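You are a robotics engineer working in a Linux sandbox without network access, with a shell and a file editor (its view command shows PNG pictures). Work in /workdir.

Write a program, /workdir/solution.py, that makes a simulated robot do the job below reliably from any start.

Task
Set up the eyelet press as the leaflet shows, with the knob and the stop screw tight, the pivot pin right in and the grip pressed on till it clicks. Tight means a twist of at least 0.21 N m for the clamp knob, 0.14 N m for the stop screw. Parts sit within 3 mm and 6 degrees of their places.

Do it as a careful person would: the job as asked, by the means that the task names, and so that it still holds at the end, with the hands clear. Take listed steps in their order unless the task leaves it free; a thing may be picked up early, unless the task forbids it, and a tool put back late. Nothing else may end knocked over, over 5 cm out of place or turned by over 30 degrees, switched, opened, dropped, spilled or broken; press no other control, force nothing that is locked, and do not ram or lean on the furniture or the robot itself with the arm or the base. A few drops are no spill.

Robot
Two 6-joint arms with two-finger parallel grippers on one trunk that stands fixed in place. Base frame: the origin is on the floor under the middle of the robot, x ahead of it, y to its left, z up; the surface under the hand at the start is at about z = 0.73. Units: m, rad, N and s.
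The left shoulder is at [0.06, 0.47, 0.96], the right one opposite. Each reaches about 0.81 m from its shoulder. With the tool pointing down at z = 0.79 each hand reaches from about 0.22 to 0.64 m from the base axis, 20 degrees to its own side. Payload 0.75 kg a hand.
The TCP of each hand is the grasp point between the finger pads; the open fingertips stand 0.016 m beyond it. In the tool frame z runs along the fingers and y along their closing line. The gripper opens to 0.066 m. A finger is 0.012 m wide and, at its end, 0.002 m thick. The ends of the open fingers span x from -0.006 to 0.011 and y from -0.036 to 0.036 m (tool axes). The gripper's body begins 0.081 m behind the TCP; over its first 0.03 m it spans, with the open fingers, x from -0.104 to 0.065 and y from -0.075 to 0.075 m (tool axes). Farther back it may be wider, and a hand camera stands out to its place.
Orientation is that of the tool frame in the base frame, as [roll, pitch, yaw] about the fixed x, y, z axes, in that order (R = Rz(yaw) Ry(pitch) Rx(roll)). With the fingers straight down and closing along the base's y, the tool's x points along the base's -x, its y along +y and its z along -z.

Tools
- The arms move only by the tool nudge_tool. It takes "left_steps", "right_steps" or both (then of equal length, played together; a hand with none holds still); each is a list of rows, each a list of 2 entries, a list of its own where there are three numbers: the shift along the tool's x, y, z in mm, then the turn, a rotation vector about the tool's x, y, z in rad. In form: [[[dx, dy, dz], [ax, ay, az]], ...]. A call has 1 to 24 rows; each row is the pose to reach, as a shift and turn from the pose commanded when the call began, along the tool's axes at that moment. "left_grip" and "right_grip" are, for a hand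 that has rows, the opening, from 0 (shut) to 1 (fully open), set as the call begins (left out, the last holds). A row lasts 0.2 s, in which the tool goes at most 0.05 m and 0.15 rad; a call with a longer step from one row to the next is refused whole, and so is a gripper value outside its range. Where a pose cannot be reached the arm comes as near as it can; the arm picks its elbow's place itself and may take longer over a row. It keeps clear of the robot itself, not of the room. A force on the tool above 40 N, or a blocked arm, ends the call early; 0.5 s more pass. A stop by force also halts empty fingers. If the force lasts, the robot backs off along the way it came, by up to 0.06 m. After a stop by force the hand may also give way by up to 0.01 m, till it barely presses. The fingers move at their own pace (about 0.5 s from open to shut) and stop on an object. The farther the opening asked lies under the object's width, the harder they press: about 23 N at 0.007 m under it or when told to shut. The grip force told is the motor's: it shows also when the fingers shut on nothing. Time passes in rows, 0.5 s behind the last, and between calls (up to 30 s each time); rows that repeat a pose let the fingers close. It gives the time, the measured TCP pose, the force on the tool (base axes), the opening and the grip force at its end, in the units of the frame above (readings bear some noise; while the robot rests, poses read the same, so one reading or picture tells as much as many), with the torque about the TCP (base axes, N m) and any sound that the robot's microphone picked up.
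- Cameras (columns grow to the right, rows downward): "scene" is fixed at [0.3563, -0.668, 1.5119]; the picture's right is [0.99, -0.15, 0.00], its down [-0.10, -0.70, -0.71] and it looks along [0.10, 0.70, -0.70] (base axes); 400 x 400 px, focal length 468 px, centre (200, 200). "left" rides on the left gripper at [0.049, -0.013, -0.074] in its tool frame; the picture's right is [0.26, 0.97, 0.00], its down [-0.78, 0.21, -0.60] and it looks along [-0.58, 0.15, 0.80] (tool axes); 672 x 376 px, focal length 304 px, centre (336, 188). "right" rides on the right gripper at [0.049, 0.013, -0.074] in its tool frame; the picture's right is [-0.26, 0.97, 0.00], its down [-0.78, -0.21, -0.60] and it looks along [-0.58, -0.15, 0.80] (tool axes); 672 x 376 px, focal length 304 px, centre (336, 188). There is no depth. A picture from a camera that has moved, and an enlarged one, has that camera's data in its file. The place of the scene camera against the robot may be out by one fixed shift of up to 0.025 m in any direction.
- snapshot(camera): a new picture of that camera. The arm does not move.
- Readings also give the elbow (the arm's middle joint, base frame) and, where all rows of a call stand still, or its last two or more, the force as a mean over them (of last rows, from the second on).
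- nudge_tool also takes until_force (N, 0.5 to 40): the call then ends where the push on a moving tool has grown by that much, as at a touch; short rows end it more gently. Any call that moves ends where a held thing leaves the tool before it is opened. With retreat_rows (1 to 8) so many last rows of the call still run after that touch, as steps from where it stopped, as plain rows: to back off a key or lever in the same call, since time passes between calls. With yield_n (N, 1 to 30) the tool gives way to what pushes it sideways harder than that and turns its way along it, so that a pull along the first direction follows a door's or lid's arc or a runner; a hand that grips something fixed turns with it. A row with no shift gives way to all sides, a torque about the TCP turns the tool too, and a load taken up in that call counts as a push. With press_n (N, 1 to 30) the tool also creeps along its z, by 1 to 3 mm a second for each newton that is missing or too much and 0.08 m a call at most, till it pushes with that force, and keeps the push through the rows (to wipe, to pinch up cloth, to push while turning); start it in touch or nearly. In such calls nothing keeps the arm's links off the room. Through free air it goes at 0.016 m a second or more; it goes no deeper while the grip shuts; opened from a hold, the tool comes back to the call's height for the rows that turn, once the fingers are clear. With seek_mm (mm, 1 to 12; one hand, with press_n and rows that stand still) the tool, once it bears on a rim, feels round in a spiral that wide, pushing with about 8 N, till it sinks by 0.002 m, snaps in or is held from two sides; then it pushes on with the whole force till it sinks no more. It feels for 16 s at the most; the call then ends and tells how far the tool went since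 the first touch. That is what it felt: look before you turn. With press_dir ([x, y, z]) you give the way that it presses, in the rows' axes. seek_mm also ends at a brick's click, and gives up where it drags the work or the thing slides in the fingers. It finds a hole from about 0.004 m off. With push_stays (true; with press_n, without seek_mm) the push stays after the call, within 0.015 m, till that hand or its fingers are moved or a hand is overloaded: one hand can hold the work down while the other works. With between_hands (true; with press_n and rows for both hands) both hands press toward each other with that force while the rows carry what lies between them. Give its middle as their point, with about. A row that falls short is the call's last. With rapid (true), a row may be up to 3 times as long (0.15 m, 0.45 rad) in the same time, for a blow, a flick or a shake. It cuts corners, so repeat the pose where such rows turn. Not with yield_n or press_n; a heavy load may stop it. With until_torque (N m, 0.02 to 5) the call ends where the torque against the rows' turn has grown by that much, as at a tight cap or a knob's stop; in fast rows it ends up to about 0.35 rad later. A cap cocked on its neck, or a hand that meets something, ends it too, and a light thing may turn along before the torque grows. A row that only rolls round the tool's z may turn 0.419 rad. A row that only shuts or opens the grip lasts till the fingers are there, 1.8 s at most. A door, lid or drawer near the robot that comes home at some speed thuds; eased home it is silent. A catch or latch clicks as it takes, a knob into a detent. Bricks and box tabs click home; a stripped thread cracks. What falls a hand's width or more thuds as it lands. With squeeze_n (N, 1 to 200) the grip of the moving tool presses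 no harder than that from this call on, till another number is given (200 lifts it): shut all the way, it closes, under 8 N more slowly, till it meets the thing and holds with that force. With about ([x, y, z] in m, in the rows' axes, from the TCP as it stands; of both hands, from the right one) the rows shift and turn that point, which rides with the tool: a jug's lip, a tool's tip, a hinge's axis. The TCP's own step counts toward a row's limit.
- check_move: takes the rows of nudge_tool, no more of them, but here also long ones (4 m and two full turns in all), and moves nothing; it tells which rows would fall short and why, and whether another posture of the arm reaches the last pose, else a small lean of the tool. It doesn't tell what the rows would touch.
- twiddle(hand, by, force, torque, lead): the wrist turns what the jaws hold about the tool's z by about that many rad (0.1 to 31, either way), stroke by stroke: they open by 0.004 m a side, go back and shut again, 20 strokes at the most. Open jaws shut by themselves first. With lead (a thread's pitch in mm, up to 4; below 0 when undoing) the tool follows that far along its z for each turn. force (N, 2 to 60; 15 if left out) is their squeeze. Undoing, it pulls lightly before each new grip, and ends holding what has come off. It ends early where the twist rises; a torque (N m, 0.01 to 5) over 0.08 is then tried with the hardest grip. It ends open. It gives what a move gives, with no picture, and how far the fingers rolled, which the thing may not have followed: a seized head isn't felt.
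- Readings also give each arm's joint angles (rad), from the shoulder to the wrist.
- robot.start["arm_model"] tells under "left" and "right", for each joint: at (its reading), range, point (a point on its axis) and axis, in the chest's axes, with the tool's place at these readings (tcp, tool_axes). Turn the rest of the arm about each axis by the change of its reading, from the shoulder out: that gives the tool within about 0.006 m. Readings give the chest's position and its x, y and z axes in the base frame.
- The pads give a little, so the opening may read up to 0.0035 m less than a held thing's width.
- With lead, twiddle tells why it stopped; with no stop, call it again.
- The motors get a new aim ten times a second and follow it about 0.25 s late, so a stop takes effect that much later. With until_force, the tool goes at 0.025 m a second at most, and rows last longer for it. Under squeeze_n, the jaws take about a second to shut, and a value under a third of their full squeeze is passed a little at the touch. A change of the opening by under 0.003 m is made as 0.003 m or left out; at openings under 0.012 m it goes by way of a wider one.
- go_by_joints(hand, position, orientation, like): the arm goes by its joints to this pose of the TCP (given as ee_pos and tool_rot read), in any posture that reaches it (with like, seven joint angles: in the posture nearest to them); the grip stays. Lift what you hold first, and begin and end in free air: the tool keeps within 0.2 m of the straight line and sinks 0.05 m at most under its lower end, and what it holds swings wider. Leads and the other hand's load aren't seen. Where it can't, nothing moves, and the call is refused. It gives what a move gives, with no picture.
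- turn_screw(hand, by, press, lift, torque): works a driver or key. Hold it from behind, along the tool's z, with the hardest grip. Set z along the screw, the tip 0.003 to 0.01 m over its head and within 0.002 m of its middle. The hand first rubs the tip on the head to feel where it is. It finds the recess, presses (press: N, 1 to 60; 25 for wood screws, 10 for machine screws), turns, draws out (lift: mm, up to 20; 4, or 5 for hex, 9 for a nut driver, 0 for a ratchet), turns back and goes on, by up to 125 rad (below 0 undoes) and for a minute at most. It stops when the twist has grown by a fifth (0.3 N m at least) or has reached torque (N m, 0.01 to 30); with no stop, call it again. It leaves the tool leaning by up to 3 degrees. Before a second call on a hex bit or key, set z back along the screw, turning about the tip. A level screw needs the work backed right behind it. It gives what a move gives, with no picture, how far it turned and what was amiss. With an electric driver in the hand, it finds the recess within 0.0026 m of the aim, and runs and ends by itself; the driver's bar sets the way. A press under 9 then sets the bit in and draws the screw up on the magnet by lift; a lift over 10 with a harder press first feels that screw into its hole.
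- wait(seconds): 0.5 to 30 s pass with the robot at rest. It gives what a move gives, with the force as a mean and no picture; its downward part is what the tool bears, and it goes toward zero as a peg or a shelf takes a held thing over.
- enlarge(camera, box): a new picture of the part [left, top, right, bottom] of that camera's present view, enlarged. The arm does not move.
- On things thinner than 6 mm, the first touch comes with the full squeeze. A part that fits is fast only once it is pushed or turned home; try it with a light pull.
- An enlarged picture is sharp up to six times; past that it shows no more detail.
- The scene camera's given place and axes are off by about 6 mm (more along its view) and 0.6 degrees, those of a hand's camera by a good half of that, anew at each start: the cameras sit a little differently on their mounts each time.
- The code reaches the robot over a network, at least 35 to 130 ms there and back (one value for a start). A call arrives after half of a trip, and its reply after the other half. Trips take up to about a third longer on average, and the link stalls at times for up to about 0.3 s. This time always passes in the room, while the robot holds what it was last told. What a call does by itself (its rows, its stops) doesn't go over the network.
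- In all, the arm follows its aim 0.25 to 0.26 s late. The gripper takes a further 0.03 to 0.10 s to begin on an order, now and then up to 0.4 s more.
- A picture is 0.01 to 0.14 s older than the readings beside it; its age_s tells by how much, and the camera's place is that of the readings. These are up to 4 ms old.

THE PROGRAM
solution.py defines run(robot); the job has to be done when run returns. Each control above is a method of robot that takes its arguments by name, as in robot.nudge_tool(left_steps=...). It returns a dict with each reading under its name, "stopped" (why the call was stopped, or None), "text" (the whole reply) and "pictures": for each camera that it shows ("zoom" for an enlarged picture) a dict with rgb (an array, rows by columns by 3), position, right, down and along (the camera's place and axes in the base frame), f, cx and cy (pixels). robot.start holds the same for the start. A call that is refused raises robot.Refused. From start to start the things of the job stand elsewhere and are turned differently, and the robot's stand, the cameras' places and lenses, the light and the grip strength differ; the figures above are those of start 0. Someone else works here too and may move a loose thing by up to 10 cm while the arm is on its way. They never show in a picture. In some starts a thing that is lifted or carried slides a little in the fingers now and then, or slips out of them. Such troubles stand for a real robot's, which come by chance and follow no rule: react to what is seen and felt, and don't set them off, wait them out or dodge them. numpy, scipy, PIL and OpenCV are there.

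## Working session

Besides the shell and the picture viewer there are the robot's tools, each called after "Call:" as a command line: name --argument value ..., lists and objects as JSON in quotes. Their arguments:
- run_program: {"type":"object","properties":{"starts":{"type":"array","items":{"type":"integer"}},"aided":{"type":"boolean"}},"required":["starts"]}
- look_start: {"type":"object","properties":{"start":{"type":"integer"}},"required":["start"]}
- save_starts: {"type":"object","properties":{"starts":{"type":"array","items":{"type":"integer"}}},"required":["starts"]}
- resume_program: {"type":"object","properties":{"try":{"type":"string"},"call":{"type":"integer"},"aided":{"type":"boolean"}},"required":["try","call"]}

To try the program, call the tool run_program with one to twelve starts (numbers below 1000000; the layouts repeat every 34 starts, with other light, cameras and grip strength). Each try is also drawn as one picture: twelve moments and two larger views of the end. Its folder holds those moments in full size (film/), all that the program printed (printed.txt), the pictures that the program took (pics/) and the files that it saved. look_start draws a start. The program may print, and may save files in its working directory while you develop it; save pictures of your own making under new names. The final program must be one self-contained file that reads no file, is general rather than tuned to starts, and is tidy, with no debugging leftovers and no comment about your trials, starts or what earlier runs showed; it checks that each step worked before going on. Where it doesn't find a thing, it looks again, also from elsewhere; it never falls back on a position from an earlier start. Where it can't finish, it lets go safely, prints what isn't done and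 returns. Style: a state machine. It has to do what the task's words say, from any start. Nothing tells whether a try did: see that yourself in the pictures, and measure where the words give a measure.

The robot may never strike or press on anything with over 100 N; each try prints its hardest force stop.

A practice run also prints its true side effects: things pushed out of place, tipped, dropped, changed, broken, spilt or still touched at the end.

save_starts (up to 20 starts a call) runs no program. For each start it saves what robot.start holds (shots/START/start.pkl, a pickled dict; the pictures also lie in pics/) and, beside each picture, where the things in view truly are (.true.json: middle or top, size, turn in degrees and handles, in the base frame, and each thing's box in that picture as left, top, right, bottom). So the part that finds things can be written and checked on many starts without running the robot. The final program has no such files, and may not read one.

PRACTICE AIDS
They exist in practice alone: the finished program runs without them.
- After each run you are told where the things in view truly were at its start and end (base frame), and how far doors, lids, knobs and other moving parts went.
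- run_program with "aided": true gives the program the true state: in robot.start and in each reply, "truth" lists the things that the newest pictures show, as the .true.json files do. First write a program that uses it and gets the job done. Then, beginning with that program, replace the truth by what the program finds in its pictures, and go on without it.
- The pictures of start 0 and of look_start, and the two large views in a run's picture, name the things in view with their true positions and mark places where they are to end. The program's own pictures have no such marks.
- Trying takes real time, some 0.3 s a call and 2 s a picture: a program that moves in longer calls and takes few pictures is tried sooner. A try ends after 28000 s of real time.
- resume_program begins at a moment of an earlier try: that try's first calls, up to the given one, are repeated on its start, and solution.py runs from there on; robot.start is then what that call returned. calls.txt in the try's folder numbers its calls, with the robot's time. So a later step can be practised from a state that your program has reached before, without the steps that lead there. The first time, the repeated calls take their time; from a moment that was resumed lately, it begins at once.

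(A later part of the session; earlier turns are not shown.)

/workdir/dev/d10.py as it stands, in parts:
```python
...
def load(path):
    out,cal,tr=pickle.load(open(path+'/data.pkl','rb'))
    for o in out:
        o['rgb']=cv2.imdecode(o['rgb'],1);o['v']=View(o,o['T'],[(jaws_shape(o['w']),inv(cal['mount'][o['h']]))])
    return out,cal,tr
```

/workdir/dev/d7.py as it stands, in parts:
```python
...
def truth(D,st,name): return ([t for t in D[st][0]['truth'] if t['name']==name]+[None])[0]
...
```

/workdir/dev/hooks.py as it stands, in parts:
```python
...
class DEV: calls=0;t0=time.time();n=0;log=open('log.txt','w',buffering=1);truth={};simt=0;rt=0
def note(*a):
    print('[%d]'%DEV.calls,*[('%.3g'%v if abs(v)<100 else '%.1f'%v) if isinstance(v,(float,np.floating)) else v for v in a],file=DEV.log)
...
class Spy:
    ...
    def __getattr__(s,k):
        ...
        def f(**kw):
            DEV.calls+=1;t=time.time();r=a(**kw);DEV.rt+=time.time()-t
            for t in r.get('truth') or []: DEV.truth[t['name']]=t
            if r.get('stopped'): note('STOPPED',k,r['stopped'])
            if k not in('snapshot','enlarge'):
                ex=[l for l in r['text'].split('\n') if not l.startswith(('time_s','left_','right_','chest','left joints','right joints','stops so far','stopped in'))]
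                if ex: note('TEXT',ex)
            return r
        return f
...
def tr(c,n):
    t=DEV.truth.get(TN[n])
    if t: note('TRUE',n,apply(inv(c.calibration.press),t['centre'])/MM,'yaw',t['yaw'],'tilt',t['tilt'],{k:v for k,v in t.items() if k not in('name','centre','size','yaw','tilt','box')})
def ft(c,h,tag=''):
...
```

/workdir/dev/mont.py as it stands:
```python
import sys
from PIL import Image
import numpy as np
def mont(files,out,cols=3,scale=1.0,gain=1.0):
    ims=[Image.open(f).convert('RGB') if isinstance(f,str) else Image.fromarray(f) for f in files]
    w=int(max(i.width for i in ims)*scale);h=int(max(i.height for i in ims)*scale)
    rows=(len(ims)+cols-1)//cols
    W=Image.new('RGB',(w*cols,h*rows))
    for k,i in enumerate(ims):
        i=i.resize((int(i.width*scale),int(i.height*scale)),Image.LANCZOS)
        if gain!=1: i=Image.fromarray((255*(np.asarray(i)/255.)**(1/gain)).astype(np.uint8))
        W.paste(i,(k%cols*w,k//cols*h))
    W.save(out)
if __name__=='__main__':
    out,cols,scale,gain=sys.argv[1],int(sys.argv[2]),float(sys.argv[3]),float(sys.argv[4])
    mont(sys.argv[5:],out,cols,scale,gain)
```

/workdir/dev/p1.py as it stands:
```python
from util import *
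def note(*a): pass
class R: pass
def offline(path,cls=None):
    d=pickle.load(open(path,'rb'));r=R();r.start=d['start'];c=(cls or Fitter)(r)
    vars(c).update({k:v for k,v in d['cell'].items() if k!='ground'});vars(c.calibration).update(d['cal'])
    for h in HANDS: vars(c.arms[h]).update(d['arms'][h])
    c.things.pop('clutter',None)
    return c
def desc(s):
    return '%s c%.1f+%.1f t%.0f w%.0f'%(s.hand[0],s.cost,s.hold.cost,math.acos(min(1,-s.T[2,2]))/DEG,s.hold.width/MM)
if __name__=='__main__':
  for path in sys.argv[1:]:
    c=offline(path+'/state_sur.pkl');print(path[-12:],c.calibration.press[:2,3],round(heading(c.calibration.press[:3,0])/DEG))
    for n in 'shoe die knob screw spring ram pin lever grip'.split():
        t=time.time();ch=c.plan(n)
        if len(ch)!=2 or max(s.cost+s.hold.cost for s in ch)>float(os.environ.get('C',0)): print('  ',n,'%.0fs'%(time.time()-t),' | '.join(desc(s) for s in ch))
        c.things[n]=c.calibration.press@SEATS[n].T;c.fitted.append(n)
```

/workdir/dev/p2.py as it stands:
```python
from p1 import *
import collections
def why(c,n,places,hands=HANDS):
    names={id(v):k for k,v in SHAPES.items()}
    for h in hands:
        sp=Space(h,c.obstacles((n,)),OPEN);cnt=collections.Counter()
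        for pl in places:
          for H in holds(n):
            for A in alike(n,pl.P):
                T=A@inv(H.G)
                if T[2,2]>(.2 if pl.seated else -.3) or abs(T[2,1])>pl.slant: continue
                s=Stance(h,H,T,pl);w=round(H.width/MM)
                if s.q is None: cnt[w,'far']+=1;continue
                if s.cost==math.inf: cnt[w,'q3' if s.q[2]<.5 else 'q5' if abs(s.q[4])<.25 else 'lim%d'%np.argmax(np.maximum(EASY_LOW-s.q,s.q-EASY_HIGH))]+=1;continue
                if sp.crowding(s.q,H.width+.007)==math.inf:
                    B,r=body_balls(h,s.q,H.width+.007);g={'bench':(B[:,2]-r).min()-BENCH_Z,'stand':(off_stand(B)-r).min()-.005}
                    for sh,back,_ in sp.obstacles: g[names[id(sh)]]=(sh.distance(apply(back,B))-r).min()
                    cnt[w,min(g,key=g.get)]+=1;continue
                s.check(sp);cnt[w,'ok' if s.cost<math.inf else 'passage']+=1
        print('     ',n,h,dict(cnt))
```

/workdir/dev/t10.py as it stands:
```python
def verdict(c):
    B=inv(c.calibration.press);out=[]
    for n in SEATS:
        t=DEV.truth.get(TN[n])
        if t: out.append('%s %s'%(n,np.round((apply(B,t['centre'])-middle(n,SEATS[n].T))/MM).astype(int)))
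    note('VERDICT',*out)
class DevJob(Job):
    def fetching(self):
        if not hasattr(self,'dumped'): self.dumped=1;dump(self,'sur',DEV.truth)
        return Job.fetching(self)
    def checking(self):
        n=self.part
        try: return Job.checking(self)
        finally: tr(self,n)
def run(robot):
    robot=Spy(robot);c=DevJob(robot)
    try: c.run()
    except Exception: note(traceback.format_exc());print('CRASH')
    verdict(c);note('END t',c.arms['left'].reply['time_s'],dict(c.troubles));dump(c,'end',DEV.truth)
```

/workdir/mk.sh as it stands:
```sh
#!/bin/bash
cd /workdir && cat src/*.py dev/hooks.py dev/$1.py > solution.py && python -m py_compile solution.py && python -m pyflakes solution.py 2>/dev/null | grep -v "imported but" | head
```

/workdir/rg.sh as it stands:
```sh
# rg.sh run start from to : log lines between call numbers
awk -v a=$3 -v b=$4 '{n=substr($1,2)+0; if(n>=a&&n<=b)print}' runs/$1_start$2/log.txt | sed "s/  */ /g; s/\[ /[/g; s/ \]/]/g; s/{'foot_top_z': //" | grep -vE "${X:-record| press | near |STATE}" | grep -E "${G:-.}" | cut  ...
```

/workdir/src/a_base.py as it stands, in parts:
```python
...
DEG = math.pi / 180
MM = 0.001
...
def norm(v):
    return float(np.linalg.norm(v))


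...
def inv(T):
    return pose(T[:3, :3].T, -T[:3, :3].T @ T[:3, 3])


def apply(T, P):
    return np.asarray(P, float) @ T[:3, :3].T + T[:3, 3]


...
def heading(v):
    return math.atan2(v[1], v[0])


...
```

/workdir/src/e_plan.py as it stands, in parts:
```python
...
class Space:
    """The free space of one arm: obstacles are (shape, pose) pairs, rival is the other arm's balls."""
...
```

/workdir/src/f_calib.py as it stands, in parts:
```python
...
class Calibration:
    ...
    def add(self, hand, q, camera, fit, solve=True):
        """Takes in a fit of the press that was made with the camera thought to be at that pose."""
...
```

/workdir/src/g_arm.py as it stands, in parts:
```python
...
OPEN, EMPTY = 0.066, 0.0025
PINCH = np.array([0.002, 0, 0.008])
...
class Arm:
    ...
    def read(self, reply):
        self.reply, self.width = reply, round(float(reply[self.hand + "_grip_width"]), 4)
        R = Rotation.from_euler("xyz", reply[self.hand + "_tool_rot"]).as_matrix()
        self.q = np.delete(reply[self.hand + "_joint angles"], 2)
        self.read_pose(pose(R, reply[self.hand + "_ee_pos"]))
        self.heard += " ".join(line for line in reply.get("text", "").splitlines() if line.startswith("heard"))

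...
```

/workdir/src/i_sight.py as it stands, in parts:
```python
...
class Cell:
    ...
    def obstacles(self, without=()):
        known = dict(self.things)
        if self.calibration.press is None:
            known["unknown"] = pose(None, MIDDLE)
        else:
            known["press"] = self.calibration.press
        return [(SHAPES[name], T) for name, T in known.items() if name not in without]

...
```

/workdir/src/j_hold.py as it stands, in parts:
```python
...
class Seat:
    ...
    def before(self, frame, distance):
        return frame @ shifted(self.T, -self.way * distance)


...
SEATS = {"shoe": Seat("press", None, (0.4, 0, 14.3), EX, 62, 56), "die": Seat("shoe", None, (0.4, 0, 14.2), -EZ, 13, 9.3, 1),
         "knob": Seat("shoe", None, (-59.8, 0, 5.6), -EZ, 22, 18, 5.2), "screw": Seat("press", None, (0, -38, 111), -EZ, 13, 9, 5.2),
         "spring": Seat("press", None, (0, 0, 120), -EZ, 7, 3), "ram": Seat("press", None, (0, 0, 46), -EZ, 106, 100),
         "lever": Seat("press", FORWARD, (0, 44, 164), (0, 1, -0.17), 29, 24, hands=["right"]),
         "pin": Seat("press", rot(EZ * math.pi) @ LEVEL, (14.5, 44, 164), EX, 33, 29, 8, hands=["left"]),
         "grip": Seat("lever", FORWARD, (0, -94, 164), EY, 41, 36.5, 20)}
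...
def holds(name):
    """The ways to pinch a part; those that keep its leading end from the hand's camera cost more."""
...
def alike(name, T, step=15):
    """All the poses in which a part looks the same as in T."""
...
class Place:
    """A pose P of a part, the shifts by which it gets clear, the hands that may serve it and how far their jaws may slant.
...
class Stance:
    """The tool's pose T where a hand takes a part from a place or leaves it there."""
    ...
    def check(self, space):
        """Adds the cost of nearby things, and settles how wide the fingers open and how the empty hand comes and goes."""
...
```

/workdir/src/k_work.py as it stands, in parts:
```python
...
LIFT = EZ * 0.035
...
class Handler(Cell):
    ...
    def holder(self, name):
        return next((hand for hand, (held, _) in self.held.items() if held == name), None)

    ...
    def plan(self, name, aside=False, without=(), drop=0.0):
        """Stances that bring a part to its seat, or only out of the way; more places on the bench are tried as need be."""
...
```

```bash
cd /workdir && bash rg.sh 030 8 82 143 | grep -v "try die 0\.[0-3]" | cut -c1-120 | head -40; echo; bash rg.sh 030 11 141 300 | grep -v "try die 0\.[0-3]\|inspect" | cut -c1-120 | head -60
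```

```text
[82] try shoe 0.87 398 0.983 False False False [349.79 -137.63 735.16] 0.228
[82] DUMP sur real 111 robot 80
[82] PLAN shoe r c2.1+1.5 t40 | r c1.8+1.5 t40
[89] at part [0.05 0.88 -0.44]
[90] gripped shoe 29.7 27.7
[92] inspect shoe 0.875 291 [-0.31 -0.05 -1.35] [-0.43 0.28 0.36] 29.7
[92] PLAN shoe r c2.6+0.0 t40
[97] inspect shoe 0.844 290 [-0.01 -0.11 -0.04] [0.04 0.07 -0.04] 29.7
[99] inspect shoe 0.815 277 [-0.24 -0.02 0.25] [-0.08 -0.07 0.07] 29.7
[99] drift [0.1 -0.47 0.17] off [-0. 0.94 1.25]
[102] step 51.5 0 53.5 [-0. -1.19 -0.42]
[103] step 42.6 0 44.1 [-0. 0.86 -0.16]
[104] step 33.7 0 35.7 [-0. -0.36 -0.04]
[105] step 24.8 0 27.7 [-0. -0.17 0.19]
[106] step 24.8 4 22.2 [-0. -0.37 1.76]
[107] step 15.8 0 17.9 [-0. 0.33 -0.78]
[108] step 6.92 0 9.18 [-0. 0.06 -0.46]
[109] step -2 0 0.605 [-0. -0.13 -0.11]
[110] step 0 3 -0.931 [0. 0.37 -0.05]
[117] seated shoe 0.849 595 [0.37 0.35 -0.58] [0.09 0.04 -0.] 0.787
[117] TRUE shoe [-40.37 -1.76 18.76] yaw -83 tilt 0 [0.744, 0.754]}
[117] PLAN die r c0.9+1.9 t50 | r c3.5+1.9 t50
[124] at part [-0.71 0.15 0.08]
[125] gripped die 20.5 28.3
[127] inspect die 0.76 282 [0.37 -0.13 0.65] [0.24 0.55 -0.29] 20.5
[127] PLAN die r c3.0+0.0 t51
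[128] STOPPED nudge_tool stopped in row 7 (right hand): the held thing left the tool; the commanded pose is now the meas
[129] TROUBLE the right arm was stopped: stopped in row 7 (right hand): the held thing left the tool; the commanded pose
[136] try die 0.542 319 0.887 False False False [470.9 51.55 756.45] 15.3
[142] try die 0.675 329 0.803 False False False [469.41 57.03 757.02] 16
[142] PLAN die 
[142] TROUBLE there is no way to handle the die 
[142] PLAN die 
[142] TROUBLE there is no way to handle the die 
[142] PLAN die 
[142] TROUBLE there is no way to handle the die 
[142] PLAN die 
[142] TROUBLE there is no way to handle the die 
[142] PLAN die 
[142] TROUBLE there is no way to handle the die 

[141] try die 0.731 294 0.853 False False False [380.08 311.48 754.07] 12.5
[141] DUMP sur real 169 robot 117
[141] PLAN shoe l c10.1+6.2 t10 | l c2.0+6.2 t10 | r c1.9+1.5 t40 | r c2.0+1.5 t40
[151] at part [0.33 0.3 -0.92]
[152] gripped shoe 29.6 27.2
[154] PLAN shoe l c1.4+0.0 t10 | r c2.7+1.5 t40 | r c2.0+1.5 t40
[165] PLAN shoe r c2.8+1.5 t40 | r c2.0+1.5 t40
[174] at part [-0.63 -0.58 -0.25]
[175] gripped shoe 29.5 26.3
[177] PLAN shoe r c2.8+0.0 t40
[184] drift [0.05 0.03 -0.16] off [-0. -0.68 0.11]
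[185] step 51.5 0 53.7 [-0. 1.92 1.09]
[186] step 42.6 0 53.4 [-0. 2.64 -0.43]
[187] step 42.6 4 53.4 [-0. 2.33 -0.52]
[189] drift [0.15 0.32 0.02] off [-0. -0.38 -0.35]
[193] drift [1.32 0.4 -0.33] off [0. -0.43 0.01]
[197] step 51.5 0 53.5 [-0. -0.3 -0.45]
[198] STOPPED nudge_tool stopped in row 6 (right hand): the force on the tool passed its limit at 40 N (the readings are
[199] step 42.6 0 53.6 [-0. 0.57 -0.98]
[200] step 42.6 4 28.7 [-0. -8.02 2.99]
[201] step 33.7 0 34.2 [-0. 0.98 0.04]
[202] step 24.8 0 25.6 [-0. 1.7 1.22]
[203] step 15.8 0 16.1 [-0. 1.69 2.05]
[204] step 6.92 0 8.26 [-0. 2.08 2.24]
[205] step -2 0 -2.12 [0. 1.02 2.68]
[206] step 0 3 -5.69 [0. -5.22 3.32]
[215] seated shoe 0.471 722 [6.26 1.09 0.85] [-0.15 -0.28 0.] 0.889
[215] TRUE shoe [-28.48 0.47 24.89] yaw -82 tilt 7 [0.744, 0.765]}
[215] PLAN die l c3.2+1.9 t50 | l c6.9+1.9 t50
[226] at part [-0.16 -0.42 0.69]
[227] gripped die 20.5 26.6
[229] PLAN die l c0.6+0.0 t12 | l c0.4+2.1 t2 | l c4.6+2.1 t60
[238] PLAN die l c0.3+2.1 t0 | l c4.6+2.1 t60
[245] at part [-0.23 0.3 0.36]
[246] gripped die 20.5 26.6
[248] PLAN die l c0.4+0.0 t3 | l c0.2+2.1 t2 | l c4.6+2.1 t60
[256] PLAN die l c0.2+2.1 t1 | l c4.6+2.1 t60
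[263] at part [-0.65 -0.72 -0.6]
[264] gripped die 20.5 26.7
[266] PLAN die l c0.3+0.0 t3 | l c0.2+2.1 t2 | l c4.6+2.1 t60
[274] PLAN die l c0.2+2.1 t1 | l c4.6+2.1 t60
[284] at part [-1.12 -0.65 -0.73]
[285] gripped die 20.5 27.2
[287] PLAN die l c6.9+0.0 t60
[293] drift [0. -0. 0.] off [-2.95 -3.05 0.]
[297] drift [0.13 1.05 3.19] off [-3.31 -4.18 0.]
```

```bash
cd /workdir && rm -f pics/m*.png; python dev/mont.py pics/m1.png 3 0.66 1 runs/030_start11/dbg/0184*near_* runs/030_start11/dbg/0189*near_shoe* runs/030_start11/dbg/0193*near_* runs/030_start11/dbg/0215*seated* runs/030_start8/dbg/0142*; X=zz bash rg.sh 030 11 178 197 | grep -v step
```

```text
[181] press right 0.745 217 [0.26 -0.15 0.2]
[182] inspect shoe 0.847 290 [-0.08 0.02 0.04] [0.1 0.01 -0.09] 29.5
[184] inspect shoe 0.825 269 [-0.09 -0.21 0.29] [0.51 0.05 -0.42] 29.5
[184] near right press 0.811 176 [0.1 0.04 -0.18] [0.98 0.22 0.35]
[184] near right shoe 0.769 302 [-0.06 0.02 0.03] [0.52 0.14 0.22]
[184] drift [0.05 0.03 -0.16] off [-0. -0.68 0.11]
[189] inspect shoe 0.831 272 [-0.27 -0.25 -0.51] [0.15 -1.52 -0.14] 29.6
[189] near right press 0.825 182 [0.25 0.13 -0.08] [0.95 0.22 0.33]
[189] near right shoe 0.79 302 [-0.15 0. 0.06] [0.52 0.14 0.22]
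[189] drift [0.15 0.32 0.02] off [-0. -0.38 -0.35]
[193] press left 0.744 741 [-0.76 -0.75 -0.22]
[193] near left press 0.82 378 [-0.09 -0. 0.04] [0.42 0.68 0.74]
[193] near left shoe 0.738 305 [-1.29 -1.01 -0.1] [0.62 1.03 0.99]
[193] drift [1.32 0.4 -0.33] off [0. -0.43 0.01]
```

View /workdir/pics/m1.png

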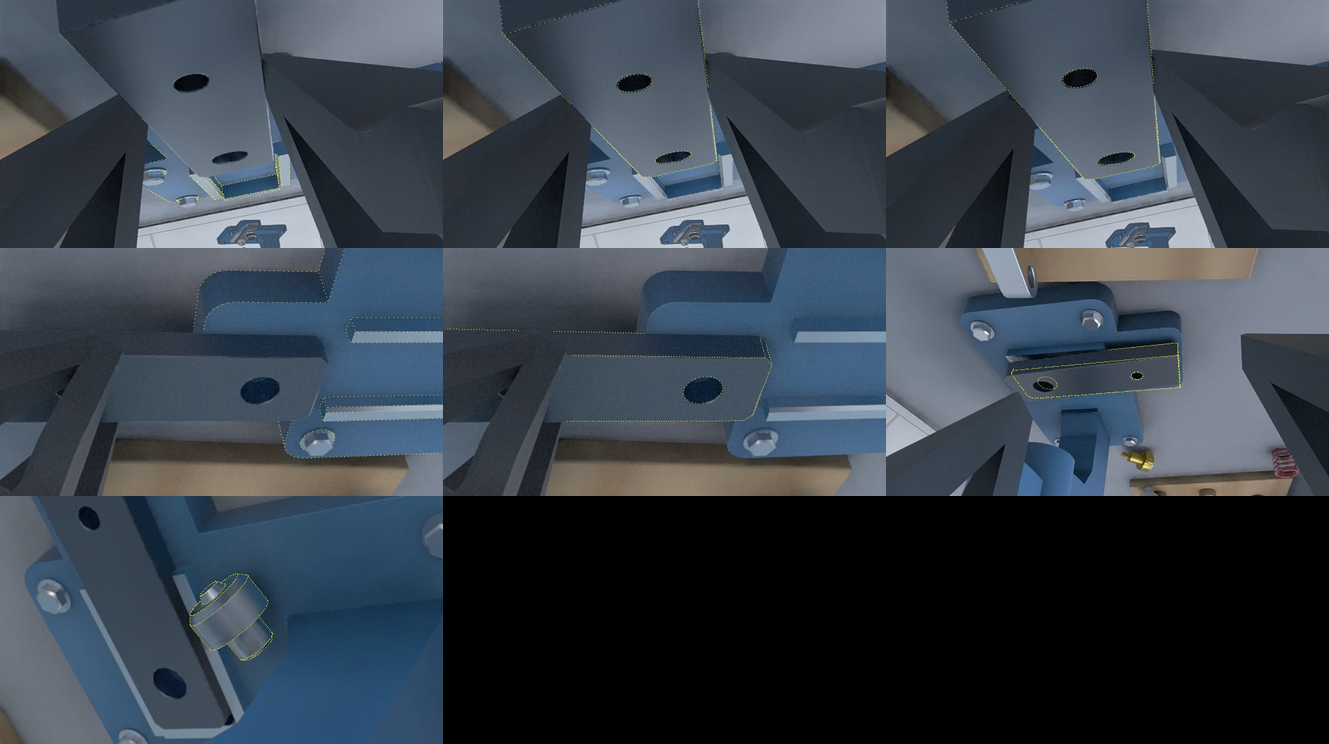

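```bash
cd /workdir && G="stroke" bash rg.sh 030 17 0 900 | awk '{printf "%s:%s ", $3,$7} END{print ""}'; G="stroke" bash rg.sh 030 2 0 1900 | awk '{printf "%s:%s ", $3,$7} END{print ""}'; bash rg.sh 030 17 560 790 | grep -v "stroke\|at part\|gripped" | cut -c1-110 | tail -75
```

```text
6.1:0.263 5.81:0.155 5.52:0.3 5.23:0.186 4.93:0.34 4.64:0.325 4.35:0.184 4.06:0.172 3.77:0.198 3.48:0.21 3.18:0.159 2.89:0.319 2.6:0.322 2.31:0.32 2.02:0.351 1.73:0.294 1.43:0.186 1.14:0.187 0.85:0.357 0.558:0.352 0.267:0.574 0:0.754 6.1:0.0786 5.72:0.065 5.35:0.104 4.97:0.115 4.6:0.106 4.22:0.0427 3.85:0.0705 3.47:0.0442 3.1:0.06 2.72:0.0136 2.35:0.0333 1.97:0.124 1.6:0.0663 1.22:0.039 0.85:0.0765 0.475:0.19 0.1:0.199 0:0.164 0:0.148 0:0.182 0:0.183 0:0.205 0:0.19 0:0.214 
6.1:0.225 5.83:0.269 5.56:0.251 5.29:0.223 5.02:0.242 4.75:0.171 4.48:0.2 4.2:0.233 3.93:0.236 3.66:0.29 3.39:0.282 3.12:0.237 2.85:0.251 2.58:0.22 2.31:0.261 2.04:0.263 1.77:0.255 1.5:0.268 1.23:0.308 0.954:0.262 0.683:0.276 0.413:0.166 0.142:0.686 0:0.334 0:0.566 6.1:0.316 5.81:0.272 5.52:0.241 5.23:0.323 4.93:0.275 4.64:0.26 4.35:0.281 4.06:0.288 3.77:0.0929 3.48:0.266 3.18:0.341 2.89:0.323 2.6:0.331 2.31:0.262 2.02:0.29 1.73:0.383 1.43:0.32 1.14:0.271 0.85:0.299 0.558:0.302 0.267:0.304 0:0.405 0:0.381 0:0.29 0:0.398 0:0.342 0:0.282 0:0.414 0:0.322 
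[636] PLAN spring l c0.3+0.0 t10
[640] inspect spring 0.727 295 [0.04 0. 0.08] [-0.58 0.02 0.1] 20
[642] inspect spring 0.753 345 [0.14 0.02 -0.23] [0.25 0.02 -0.04] 20
[642] drift [-0.07 0.09 0.22] off [1.34 -0.23 0.]
[645] step -1.5 0 0.0896 [-0.04 0.05 0.]
[646] step -2 0 0.0674 [0.09 -0.62 0.]
[653] seated spring 0.671 1129 [-0.33 -0.6 0.63] [0.1 -0.41 0.] 0.728
[653] TRUE spring [-1.02 -3.3 132.24] yaw -24 tilt 0 [0.85, 0.876]}
[653] PLAN ram l c0.0+0.0 t10 | l c0.9+0.0 t10
[663] inspect ram 0.826 227 [0.6 -0.55 -0.52] [0.43 -0.48 0.07] 24.8
[663] PLAN ram l c1.0+0.0 t10
[667] inspect ram 0.832 222 [-0.04 0.13 1.51] [-0.26 0.12 -0.05] 24.8
[669] inspect ram 0.843 222 [0.06 0.1 -0.02] [-0.13 0.02 -0.02] 24.8
[669] drift [-0.06 0.22 -0.04] off [0.79 -0.97 0.]
[671] step 95.5 0 93.6 [-1. 0.33 0.]
[672] step 86.6 0 84.7 [-0.62 0.5 0.]
[673] step 77.8 0 76.6 [-1.24 0.38 0.]
[674] step 68.9 0 67.2 [-0.36 0.46 0.]
[675] step 60 0 60 [0.29 0.26 0.]
[676] step 51.2 0 50.6 [0.29 0.03 0.]
[677] step 42.3 0 42 [0.42 0.05 0.]
[678] step 33.5 0 32.3 [0.32 0.2 0.]
[679] step 24.6 0 24 [0.16 -0.19 0.]
[680] step 15.7 0 15.6 [0.01 -0.21 0.]
[681] step 6.86 0 6.97 [0.41 -0.28 0.]
[682] step -2 0 0.0616 [0.37 -0.26 0.]
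[688] seated ram 0.829 248 [-0.1 0.1 0.47] [-0.25 -0.2 0.] 0.368
[688] TRUE ram [-0.62 -1.35 100.23] yaw -149.0 tilt 0 [0.776, 0.886]}
[688] PLAN pin l c4.2+2.4 t20 | l c0.2+2.4 t25
[698] inspect pin 0.742 246 [0. 0.01 -0.11] [-0.11 0.56 -0.31] 16.4
[698] PLAN lever r c0.3+0.2 t30 | r c0.6+0.2 t30
[711] inspect lever 0.861 250 [0.84 -0.45 -1.61] [-0.08 -0.38 -0.14] 11.6
[711] PLAN lever r c0.6+0.0 t30
[715] inspect lever 0.893 250 [-0.06 0.01 -0.08] [0.01 -0.08 0.02] 11.6
[717] inspect lever 0.897 235 [-0.26 0. 0.27] [-0.02 0.05 -0.03] 11.6
[717] drift [-0.06 -0.05 -0.02] off [0.41 0.24 1.42]
[720] step 19.5 0 19.9 [-0.29 -0.09 -0.52]
[721] step 12.3 0 12.8 [-0.12 -0.03 -0.2]
[722] step 5.17 0 5.23 [-0.06 -0.14 -0.84]
[723] step -2 0 -0.759 [0.6 0.08 0.46]
[724] PLAN pin l c0.3+0.0 t25
[728] inspect pin 0.762 245 [0.39 -0.13 0.98] [0.16 2. 0.39] 16.4
[730] inspect pin 0.741 245 [0.02 -0.02 -0.08] [-0.02 0.04 -0.05] 16.4
[730] drift [0. 0.01 0.04] off [-0. -0. -0.05]
[731] step 24.5 0 27.5 [-0. -0.07 -0.45]
[732] step 24.5 4 19.6 [-0. 0.3 0.4]
[733] step 18.3 0 20.1 [-0. -0.13 -0.38]
[734] step 12.2 0 19.3 [-0. -0.82 -1.96]
[735] step 12.2 4 9.03 [-0. 0.38 0.2]
[736] step 6 0 6.96 [-0. -0.05 -0.08]
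[737] step 0 4 0.684 [-0. -0.05 0.19]
[744] seated pin 0.71 352 [-0.38 0.03 0.] [0.32 -1.55 1.32] 0.457
[744] TRUE pin [-9.85 42.47 163.22] yaw -79 tilt 91 [0.881, 0.906]}
[751] seated lever 0.784 737 [0.13 -0.1 0.13] [-0.83 -0.17 -1.03] 0.914
[751] TRUE lever [-0.71 -41.16 163.22] yaw 108.0 tilt 91 [0.885, 0.903]}
[751] PLAN grip r c0.8+0.0 t20 | r c0.1+0.0 t24
[761] inspect grip 0.614 351 [0.6 0.06 -1.92] [0.16 1.93 0.44] 20.8
[761] PLAN grip r c0.1+0.0 t26
[764] inspect grip 0.617 347 [-0.15 0.1 0.28] [-0.1 0. -0.26] 20.8
[766] inspect grip 0.604 315 [0.17 0.02 -0.12] [-0.02 -0.16 -0.06] 20.8
[766] drift [1.99 -1.61 -2.9] off [-2.67 -0. 4.96]
[769] step 32 0 32.8 [-0.82 0. -0.71]
[770] step 25 0 25.4 [-0.8 -0. -0.99]
[771] step 18 0 18.4 [-0.61 0.01 -0.39]
[772] step 0 4 1.04 [-0.79 0.02 0.66]
[773] step 0 8 0.89 [-0.08 0.01 0.38]
[774] TEXT ['heard: snap']
[774] step 0 11 -0.0872 [-0.93 0.02 0.45]
[780] seated lever 0.889 376 [0.14 -0. 0.21] [-0.02 -0. -1.29] 0.964
[780] seated grip 0.761 502 [0.59 -1.42 -0.76] [1.07 0.2 1.03] 0.907
[780] TRUE grip [-2.8 -129.61 162.21] yaw 13 tilt 91 [0.879, 0.907]}
[783] seated shoe 0.759 432 [0.03 -0.26 -0.39] [0.14 0.22 -0.] 0.763
[783] TRUE shoe [-33.59 -2.68 18.21] yaw -78 tilt 0 [0.744, 0.754]}
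[786] seated shoe 0.807 316 [-0.57 -0.63 -0.06] [0.25 0.08 -0.] 0.705
[786] seated die 0.344 458 [1.63 -1.43 4.8] [2.26 1.54 0.] 0.827
```

```bash
cd /workdir && G="PLAN|TROUBLE|seated" bash rg.sh 030 2 280 1925 | cut -c1-110 | awk 'NR<=48 || NR>150' | head -64
```

```text
[283] PLAN die r c0.5+2.1 t1 | r c5.8+2.1 t60
[292] PLAN die r c6.3+0.0 t61
[351] seated shoe 0.886 489 [0.07 -0.02 -0.05] [0.17 0.07 -0.] 0.801
[351] seated die 0.783 409 [-0.01 0.34 0.74] [-0.38 0.07 0.] 0.847
[351] PLAN knob l c4.5+11.3 t40 | l c0.8+11.3 t40 | l c1.1+1.4 t40 | l c0.6+1.4 t50
[362] PLAN knob l c0.6+0.0 t40 | l c1.1+1.4 t40 | l c0.6+1.4 t50
[371] PLAN knob l c1.1+1.4 t40 | l c0.6+1.4 t50
[381] PLAN knob l c0.7+0.0 t50
[399] seated shoe 0.838 499 [0.03 0.06 -0.35] [-0.09 0.17 0.] 0.775
[399] seated knob 0.806 516 [-0.18 0.06 6.59] [0.11 -0.02 -0.] 0.869
[512] seated shoe 0.787 503 [-0.08 0.14 -0.27] [-0.13 0.11 0.] 0.795
[512] seated knob 0.799 446 [-0.06 -0.04 0.62] [0.06 -0.16 0.] 0.897
[512] PLAN screw l c3.1+3.6 t30 | l c6.7+3.6 t60
[521] PLAN screw l c5.9+0.0 t61
[553] seated screw 0.715 341 [-0.08 0.46 5.08] [0.42 1.95 -0.] 0.905
[678] seated screw 0.722 295 [-0.24 0.58 -0.54] [1.08 1.21 -0.] 0.813
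[701] seated screw 0.735 313 [-0.41 0.93 -0.15] [1.37 1.41 -0.] 0.811
[701] PLAN spring r c0.7+1.2 t40 | r c2.3+1.2 t40
[713] PLAN spring r c2.2+0.0 t40
[728] seated spring 0.717 1165 [-0.03 0.45 0.68] [-0.3 -0.37 0.] 0.69
[728] PLAN ram l c0.4+1.6 t60 | l c0.5+1.6 t26 | r c0.8+1.4 t36 | r c1.8+1.4 t50
[740] PLAN ram l c0.4+0.0 t25 | r c0.8+1.4 t36 | r c1.8+1.4 t50
[749] PLAN ram r c0.8+1.4 t37 | r c1.8+1.4 t50
[762] PLAN ram r c1.4+0.0 t45
[793] seated ram 0.785 351 [-0.37 -0.18 0.18] [-0.28 0.2 0.] 0.416
[793] PLAN lever r c0.1+1.3 t0 | r c8.4+1.3 t52 | r c1.9+2.3 t0 | r c6.1+2.3 t90
[802] PLAN lever r c6.9+0.0 t51 | r c1.9+2.3 t0 | r c6.1+2.3 t90
[811] PLAN pin r c1.0+1.0 t0 | r c1.6+1.0 t5 | l c1.2+0.9 t5 | l c0.3+0.9 t46
[820] PLAN pin r c1.6+0.0 t5 | l c1.2+0.9 t5 | l c0.3+0.9 t46
[829] PLAN pin l c0.9+0.9 t1 | l c0.3+0.9 t46
[844] PLAN lever r c2.2+2.3 t3 | r c6.1+2.3 t90
[856] PLAN lever r c1.6+0.0 t1 | r c1.8+2.3 t0 | r c6.1+2.3 t90
[864] PLAN lever r c0.5+2.3 t3 | r c6.1+2.3 t90
[874] PLAN lever r c0.6+0.0 t4 | r c1.8+2.3 t0 | r c6.1+2.3 t90
[882] PLAN lever r c1.2+2.3 t1 | r c6.1+2.3 t90
[892] PLAN lever r c1.0+0.0 t2 | r c1.8+2.3 t0 | r c6.1+2.3 t90
[900] PLAN lever r c1.2+2.3 t1 | r c6.1+2.3 t90
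[909] PLAN lever r c1.5+0.0 t2 | r c1.8+2.3 t0 | r c6.1+2.3 t90
[917] PLAN lever r c1.5+2.3 t0 | r c6.1+2.3 t90
[926] PLAN lever r c1.4+0.0 t2 | r c1.8+2.3 t0 | r c6.1+2.3 t90
[934] PLAN lever r c1.4+2.3 t0 | r c6.1+2.3 t90
[946] PLAN lever r c1.0+0.0 t1 | r c1.8+2.3 t0 | r c6.1+2.3 t90
[954] PLAN lever r c1.2+2.3 t1 | r c6.1+2.3 t90
[963] PLAN lever r c0.7+0.0 t3 | r c1.8+2.3 t0 | r c6.1+2.3 t90
[971] PLAN lever r c0.5+2.3 t3 | r c6.1+2.3 t90
[980] PLAN lever r c0.6+0.0 t4 | r c1.8+2.3 t0 | r c6.1+2.3 t90
[988] PLAN lever r c0.5+2.3 t3 | r c6.1+2.3 t90
[997] PLAN lever r c0.5+0.0 t3 | r c1.8+2.3 t0 | r c6.1+2.3 t90
[1913] PLAN lever r c1.3+2.3 t1 | r c6.1+2.3 t90
[1922] PLAN lever 
[1922] TROUBLE there is no way to handle the lever 
```

```bash
cd /workdir && for s in 9 17 0 2; do echo "== $s"; awk '/STATE tightening screw/{n++} n==1' runs/027_start$s/log.txt | grep -E "stroke|STOPPED|yaw" | sed "s/  */ /g; s/\[ /[/g; s/ \]/]/g; s/nudge_tool stopped//" | cut -c1-100 | awk '$2!="stroke" || $3<1.2' | head -22; done | head -60; rm -f pics/m*.png; python dev/mont.py pics/m1.png 3 0.66 1 $(ls runs/030_start17/dbg/* | awk -F/ '$4+0>=326 && $4+0<=800' | grep -E "seated_(shoe|die)" | head -9)
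```

```text
== 9
[705] stroke 0.996 36 36 20.7 [0.3, -0.15, 0.0] [1.5, 4.0, 0.3]
[709] stroke 0.621 36 36 20.7 [0.37, -0.16, 0.06] [1.9, 2.2, 0.3]
[712] yaw -150.0
[714] stroke 0.246 36 36 20.7 [0.19, -0.02, 0.03] [8.8, 9.2, 0.1]
[717] yaw 74
[719] stroke 0 36 36 20.7 [0.31, -0.1, 0.0] [6.0, 8.2, 1.3]
[722] yaw -61
[724] stroke 0 8 8 20.7 [-0.1, 0.23, 0.01] [-10.2, -12.6, 4.5]
[726] yaw -92
[728] stroke 0 8 8 20.3 [-0.29, 0.35, 0.03] [-3.7, -4.2, 5.8]
[730] yaw -121.0
[732] stroke 0 8 8 20.7 [-0.14, 0.22, 0.01] [-2.8, -5.4, 6.8]
[734] yaw -151.0
[735] STOPPED  in row 24 (right hand): the torque grew by the amount asked; the commanded pose is no
[736] stroke 0 7 8 20.7 [0.35, -0.32, -0.08] [-4.3, -4.3, -0.5]
[738] yaw -178.0
[745] TRUE screw [0.97 -34.31 128.1] yaw -178.0 tilt 0 {'foot_top_z': [0.841, 0.874]}
== 17
== 0
[961] stroke 1.07 30 30 20.5 [0.28, -0.03, 0.22] [-12.4, -15.2, 1.6]
[965] stroke 0.754 30 30 20.5 [0.26, -0.25, 0.18] [-15.4, -17.3, 2.1]
[968] yaw 152.0
[970] stroke 0.441 30 30 20.5 [0.33, -0.31, 0.24] [-9.6, -14.9, 0.2]
[973] yaw 41
[975] stroke 0.129 30 30 20.5 [0.29, -0.14, 0.33] [-12.3, -16.2, 1.2]
[978] yaw -70
[980] stroke 0 30 30 20.5 [0.21, -0.16, 0.44] [-14.1, -16.8, 1.2]
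[983] yaw -83
[985] stroke 0 30 30 20.5 [0.21, -0.06, 0.31] [-14.0, -17.5, 2.7]
[988] yaw -83
[991] stroke 0 8 8 20.5 [-0.09, 0.29, 0.32] [17.6, 8.1, -1.2]
[993] yaw -83
[996] stroke 0 8 8 20.5 [0.03, 0.25, 0.22] [17.1, 9.6, -2.1]
[998] yaw -83
[1001] stroke 0 8 8 20.5 [0.01, 0.24, 0.18] [17.3, 9.5, -3.6]
[1003] yaw -82
[1006] stroke 0 8 8 20.5 [-0.09, 0.19, 0.16] [18.0, 8.9, -2.8]
[1008] yaw -83
[1011] stroke 0 8 8 20.5 [-0.13, 0.21, 0.3] [16.9, 9.7, -1.7]
[1013] yaw -83
[1016] stroke 0 8 8 20.5 [-0.05, 0.28, 0.24] [16.6, 8.6, -2.7]
== 2
```

View /workdir/pics/m1.png

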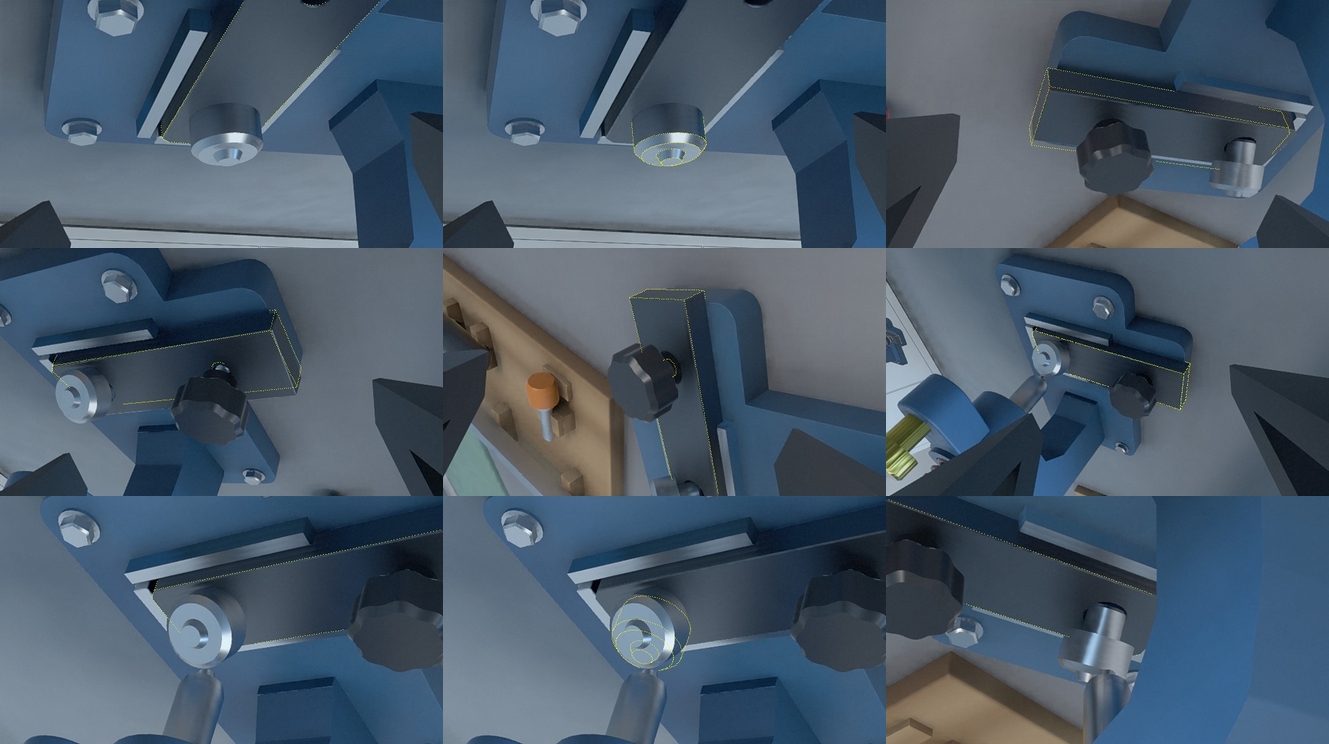

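```bash
cd /workdir && bash rg.sh 030 17 326 385 | grep -v stroke | cut -c1-110; rm -f pics/m*.png; python dev/mont.py pics/m1.png 3 0.66 1 $(ls runs/030_start17/dbg/* | awk -F/ '$4+0>326 && $4+0<=385' | grep -E "near_shoe" | head -6)
```

```text
[326] seated shoe 0.882 382 [-0.36 0.04 0.1] [0.1 0.16 -0.] 0.89
[326] seated die 0.836 381 [0.21 0.47 0.61] [-0.23 -0.17 0.] 0.913
[326] TRUE die [-0.21 -1.38 25.63] yaw 64 tilt 0 [0.744, 0.768]}
[326] PLAN knob l c7.2+3.1 t33 | l c3.4+3.1 t60
[335] at part [0.52 0.41 -0.06]
[336] gripped knob 26.4 33.1
[338] inspect knob 0.796 281 [0.2 -0. -0.77] [-0.13 0.29 0.23] 26.4
[338] PLAN knob l c4.1+0.0 t60
[344] inspect knob 0.799 296 [0.11 -0. -0.25] [0.13 -0.17 -0.22] 26.4
[346] inspect knob 0.799 290 [-0.07 0.04 0.1] [0.04 -0.1 -0.07] 26.4
[346] drift [0.06 0.27 -0.64] off [-0.1 0.74 0.]
[348] step 13.5 0 18.3 [0.52 -2.11 -0.01]
[349] step 13.5 4 18.1 [0.63 -2.02 -0.01]
[351] inspect knob 0.774 295 [0.07 -0.05 -0.12] [-0.07 0.03 0.12] 26.4
[351] drift [0. 0.03 -0.77] off [0.69 -3.86 0.]
[355] drift [-0.47 -0.55 -0.62] off [0.89 -3.4 0.]
[358] step 13.5 0 15.4 [0.17 -1.04 -0.]
[359] step 8.35 0 7.9 [-0.32 0.44 0.]
[360] step 3.2 0 6.71 [0.17 0.72 0.]
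[370] seated shoe 0.375 692 [-0.48 -2.11 1.98] [0.25 0.06 -0.] 0.865
[376] seated shoe 0.464 589 [0.52 0.94 0.35] [0.04 -0.1 0.] 0.743
[376] seated knob 0.741 496 [-0.44 0.38 6.15] [0.05 -0.18 -0.] 0.97
[376] TRUE knob [-61.18 -1.88 30.57] yaw -137.0 tilt 0 [0.742, 0.781]}
```

View /workdir/pics/m1.png

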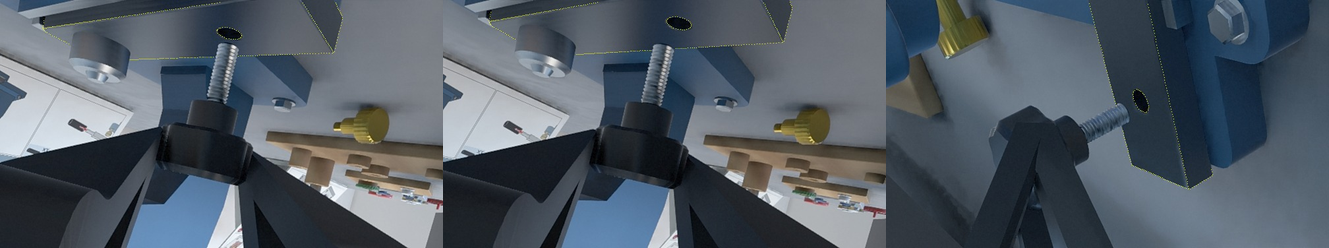

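```bash
cd /workdir && ls runs/030_start17/pics | grep -c true; sed -n 356,377p runs/030_start17/calls.txt | tr '\n' ';'; rm -f pics/m*.png; python dev/mont.py pics/m1.png 2 1 1.3 runs/030_start17/dbg/0370*seated_shoe* runs/030_start17/dbg/0376*seated_shoe*
```

```text
0
356 739.6 s nudge_tool;357 741.1 s nudge_tool;358 743.1 s nudge_tool;359 744.9 s nudge_tool;360 746.6 s nudge_tool;361 747.4 s go_by_joints;362 748.7 s nudge_tool;363 751.7 s nudge_tool;364 757.3 s nudge_tool;365 761.7 s nudge_tool;366 768.6 s nudge_tool;367 774.0 s nudge_tool;368 776.0 s nudge_tool;369 776.2 s snapshot;370 776.3 s enlarge;371 782.1 s nudge_tool;372 786.9 s nudge_tool;373 792.6 s nudge_tool;374 796.0 s nudge_tool;375 796.1 s snapshot;376 796.3 s enlarge;377 802.6 s nudge_tool;
```

View /workdir/pics/m1.png

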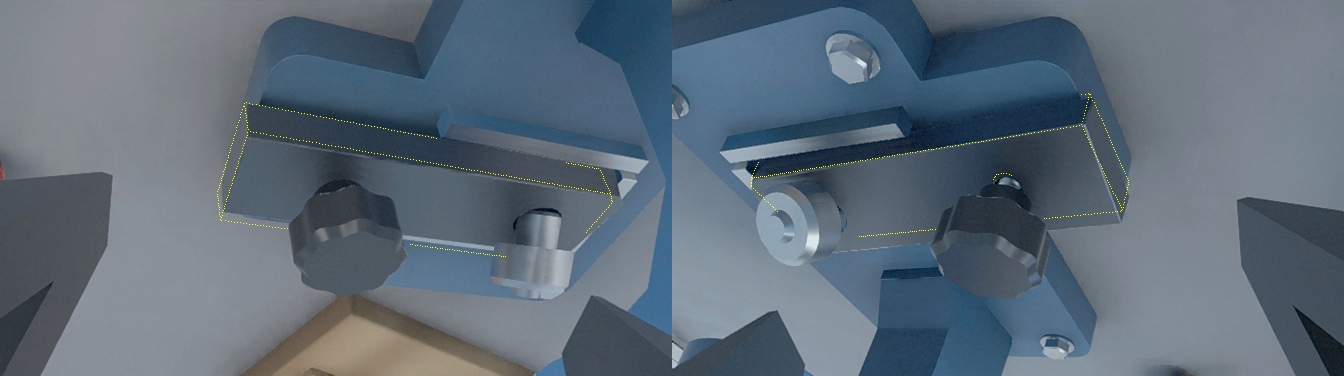

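```bash
cd /workdir && python - <<'E'
s=open('dev/hooks.py').read()
s=s.replace("""            for t in r.get('truth') or []: DEV.truth[t['name']]=t
""","""            for t in r.get('truth') or []:
                o=DEV.truth.get(t['name']);c=getattr(DEV,'cell',None);n=NT.get(t['name'])
                if o and c and n and not c.holder(n) and not o.get('held') and (norm(np.subtract(o['centre'],t['centre']))>.0015 or abs(o['tilt']-t['tilt'])>2):
                    note('MOVED',n,'by',np.subtract(t['centre'],o['centre'])@c.calibration.press[:3,:3]/MM,'tilt',o['tilt'],t['tilt'],'since',o['at'])
                DEV.truth[t['name']]=dict(t,at=DEV.calls,held=bool(c and n and c.holder(n)))
""")
s=s.replace("{k:v for k,v in t.items() if k not in('name','centre','size','yaw','tilt','box')})","'')")
open('dev/hooks.py','w').write(s)
s=open('dev/t10.py').read()
s=s.replace("c=DevJob(robot)\n","c=DEV.cell=DevJob(robot)\n")
open('dev/t10.py','w').write(s)
E
cat > dev/p14.py <<'E'
from p2 import *
for path in sys.argv[1:]:
    c=offline('runs/%s/state_sur.pkl'%path,Job);c.placed=set();print(path,c.calibration.press[:2,3],round(heading(c.calibration.press[:3,0])/DEG))
    for n in 'shoe die knob screw spring ram'.split(): c.things[n]=c.calibration.press@SEATS[n].T;c.placed.add(n)
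    c.plan('pin');print(c.things['lever'][:3,3],c.things['lever'][:3,2]);seat=SEATS['lever'];fr=c.calibration.press
    why(c,'lever',[Place(c.things['lever'],[LIFT],slant=.75)],['right'])
    pl=Place(seat.before(fr,0),[fr[:3,:3]@seat.way*-seat.entry],seated=True,slant=2,rival=c.booked['pin'])
    why(c,'lever',[pl],['right'])
    sp=Space('right',c.obstacles(('lever',)),OPEN);res=[]
    for H in holds('lever'):
        for A in alike('lever',pl.P):
            s=Stance('right',H,A@inv(H.G),pl)
            if s.q is not None and s.T[2,2]<.2:
                if s.cost<math.inf: s.check(sp)
                res.append((s.cost,-s.q[2],desc(s),(apply(inv(H.G),PINCH)[2]/MM).round(),(s.T[:3,2]@fr[:3,:3]),s.q))
    for r in sorted(res,key=lambda r:r[:2])[:4]: print('     ',*r[2:])
E
python dev/p14.py 030_start2 030_start8; python - <<'E'
import pickle
d=pickle.load(open('/workdir/shots/0/start.pkl','rb'));m=d['arm_model']['right']
print([j['range'] for j in (m['joints'] if 'joints' in m else m)])
E
```

```text
030_start2 [ 0.58 -0.03] 11
[ 0.49 -0.12  0.76] [ 0.43 -0.9  -0.  ]
      lever right {(12, 'lim1'): 30, (12, 'far'): 10, (12, 'bench'): 3, (12, 'q3'): 6, (12, 'ok'): 126}
      lever right {(12, 'q3'): 17, (12, 'far'): 158, (15, 'screw'): 38, (15, 'far'): 206, (15, 'ok'): 64, (15, 'lim3'): 21, (15, 'lim1'): 3, (15, 'passage'): 6, (15, 'q3'): 6}
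      r c2.7+10.3 t90 w15 100.0 [ 0.34  0.94 -0.  ] [ 0.34  1.01  1.18  1.87  1.17 -0.68]
      r c2.8+9.9 t90 w15 98.0 [ 0.34  0.94 -0.  ] [ 0.34  1.02  1.17  1.87  1.17 -0.68]
      r c3.0+10.0 t90 w15 100.0 [ 0.5   0.87 -0.  ] [ 0.38  0.92  1.37  2.09  1.06 -0.86]
      r c3.0+6.3 t90 w15 100.0 [0.34 0.94 0.  ] [0.34 1.   1.2  1.88 1.18 2.45]
030_start8 [0.5  0.02] 7
[ 0.62 -0.1   0.76] [ 0.09 -1.    0.  ]
      lever right {(12, 'far'): 131, (12, 'q3'): 40, (12, 'lim1'): 4}
      lever right {(12, 'ok'): 60, (12, 'far'): 109, (12, 'passage'): 3, (12, 'q3'): 3, (15, 'screw'): 32, (15, 'q3'): 6, (15, 'far'): 203, (15, 'ok'): 62, (15, 'lim3'): 12, (15, 'lim1'): 15, (15, 'passage'): 14}
      r c0.2+5.6 t40 w12 95.0 [-0.    0.64 -0.77] [ 0.6   0.83  0.95  0.69  1.12 -1.33]
      r c0.2+5.2 t40 w12 94.0 [-0.    0.64 -0.77] [ 0.6   0.83  0.94  0.69  1.11 -1.33]
      r c0.3+1.6 t40 w12 81.0 [-0.    0.64 -0.77] [ 0.62  0.86  0.89  0.68  1.12 -1.3 ]
      r c0.3+1.2 t40 w12 80.0 [-0.    0.64 -0.77] [ 0.62  0.86  0.88  0.68  1.12 -1.3 ]Traceback (most recent call last):
  File "<stdin>", line 3, in <module>
TypeError: string indices must be integers, not 'str'
```

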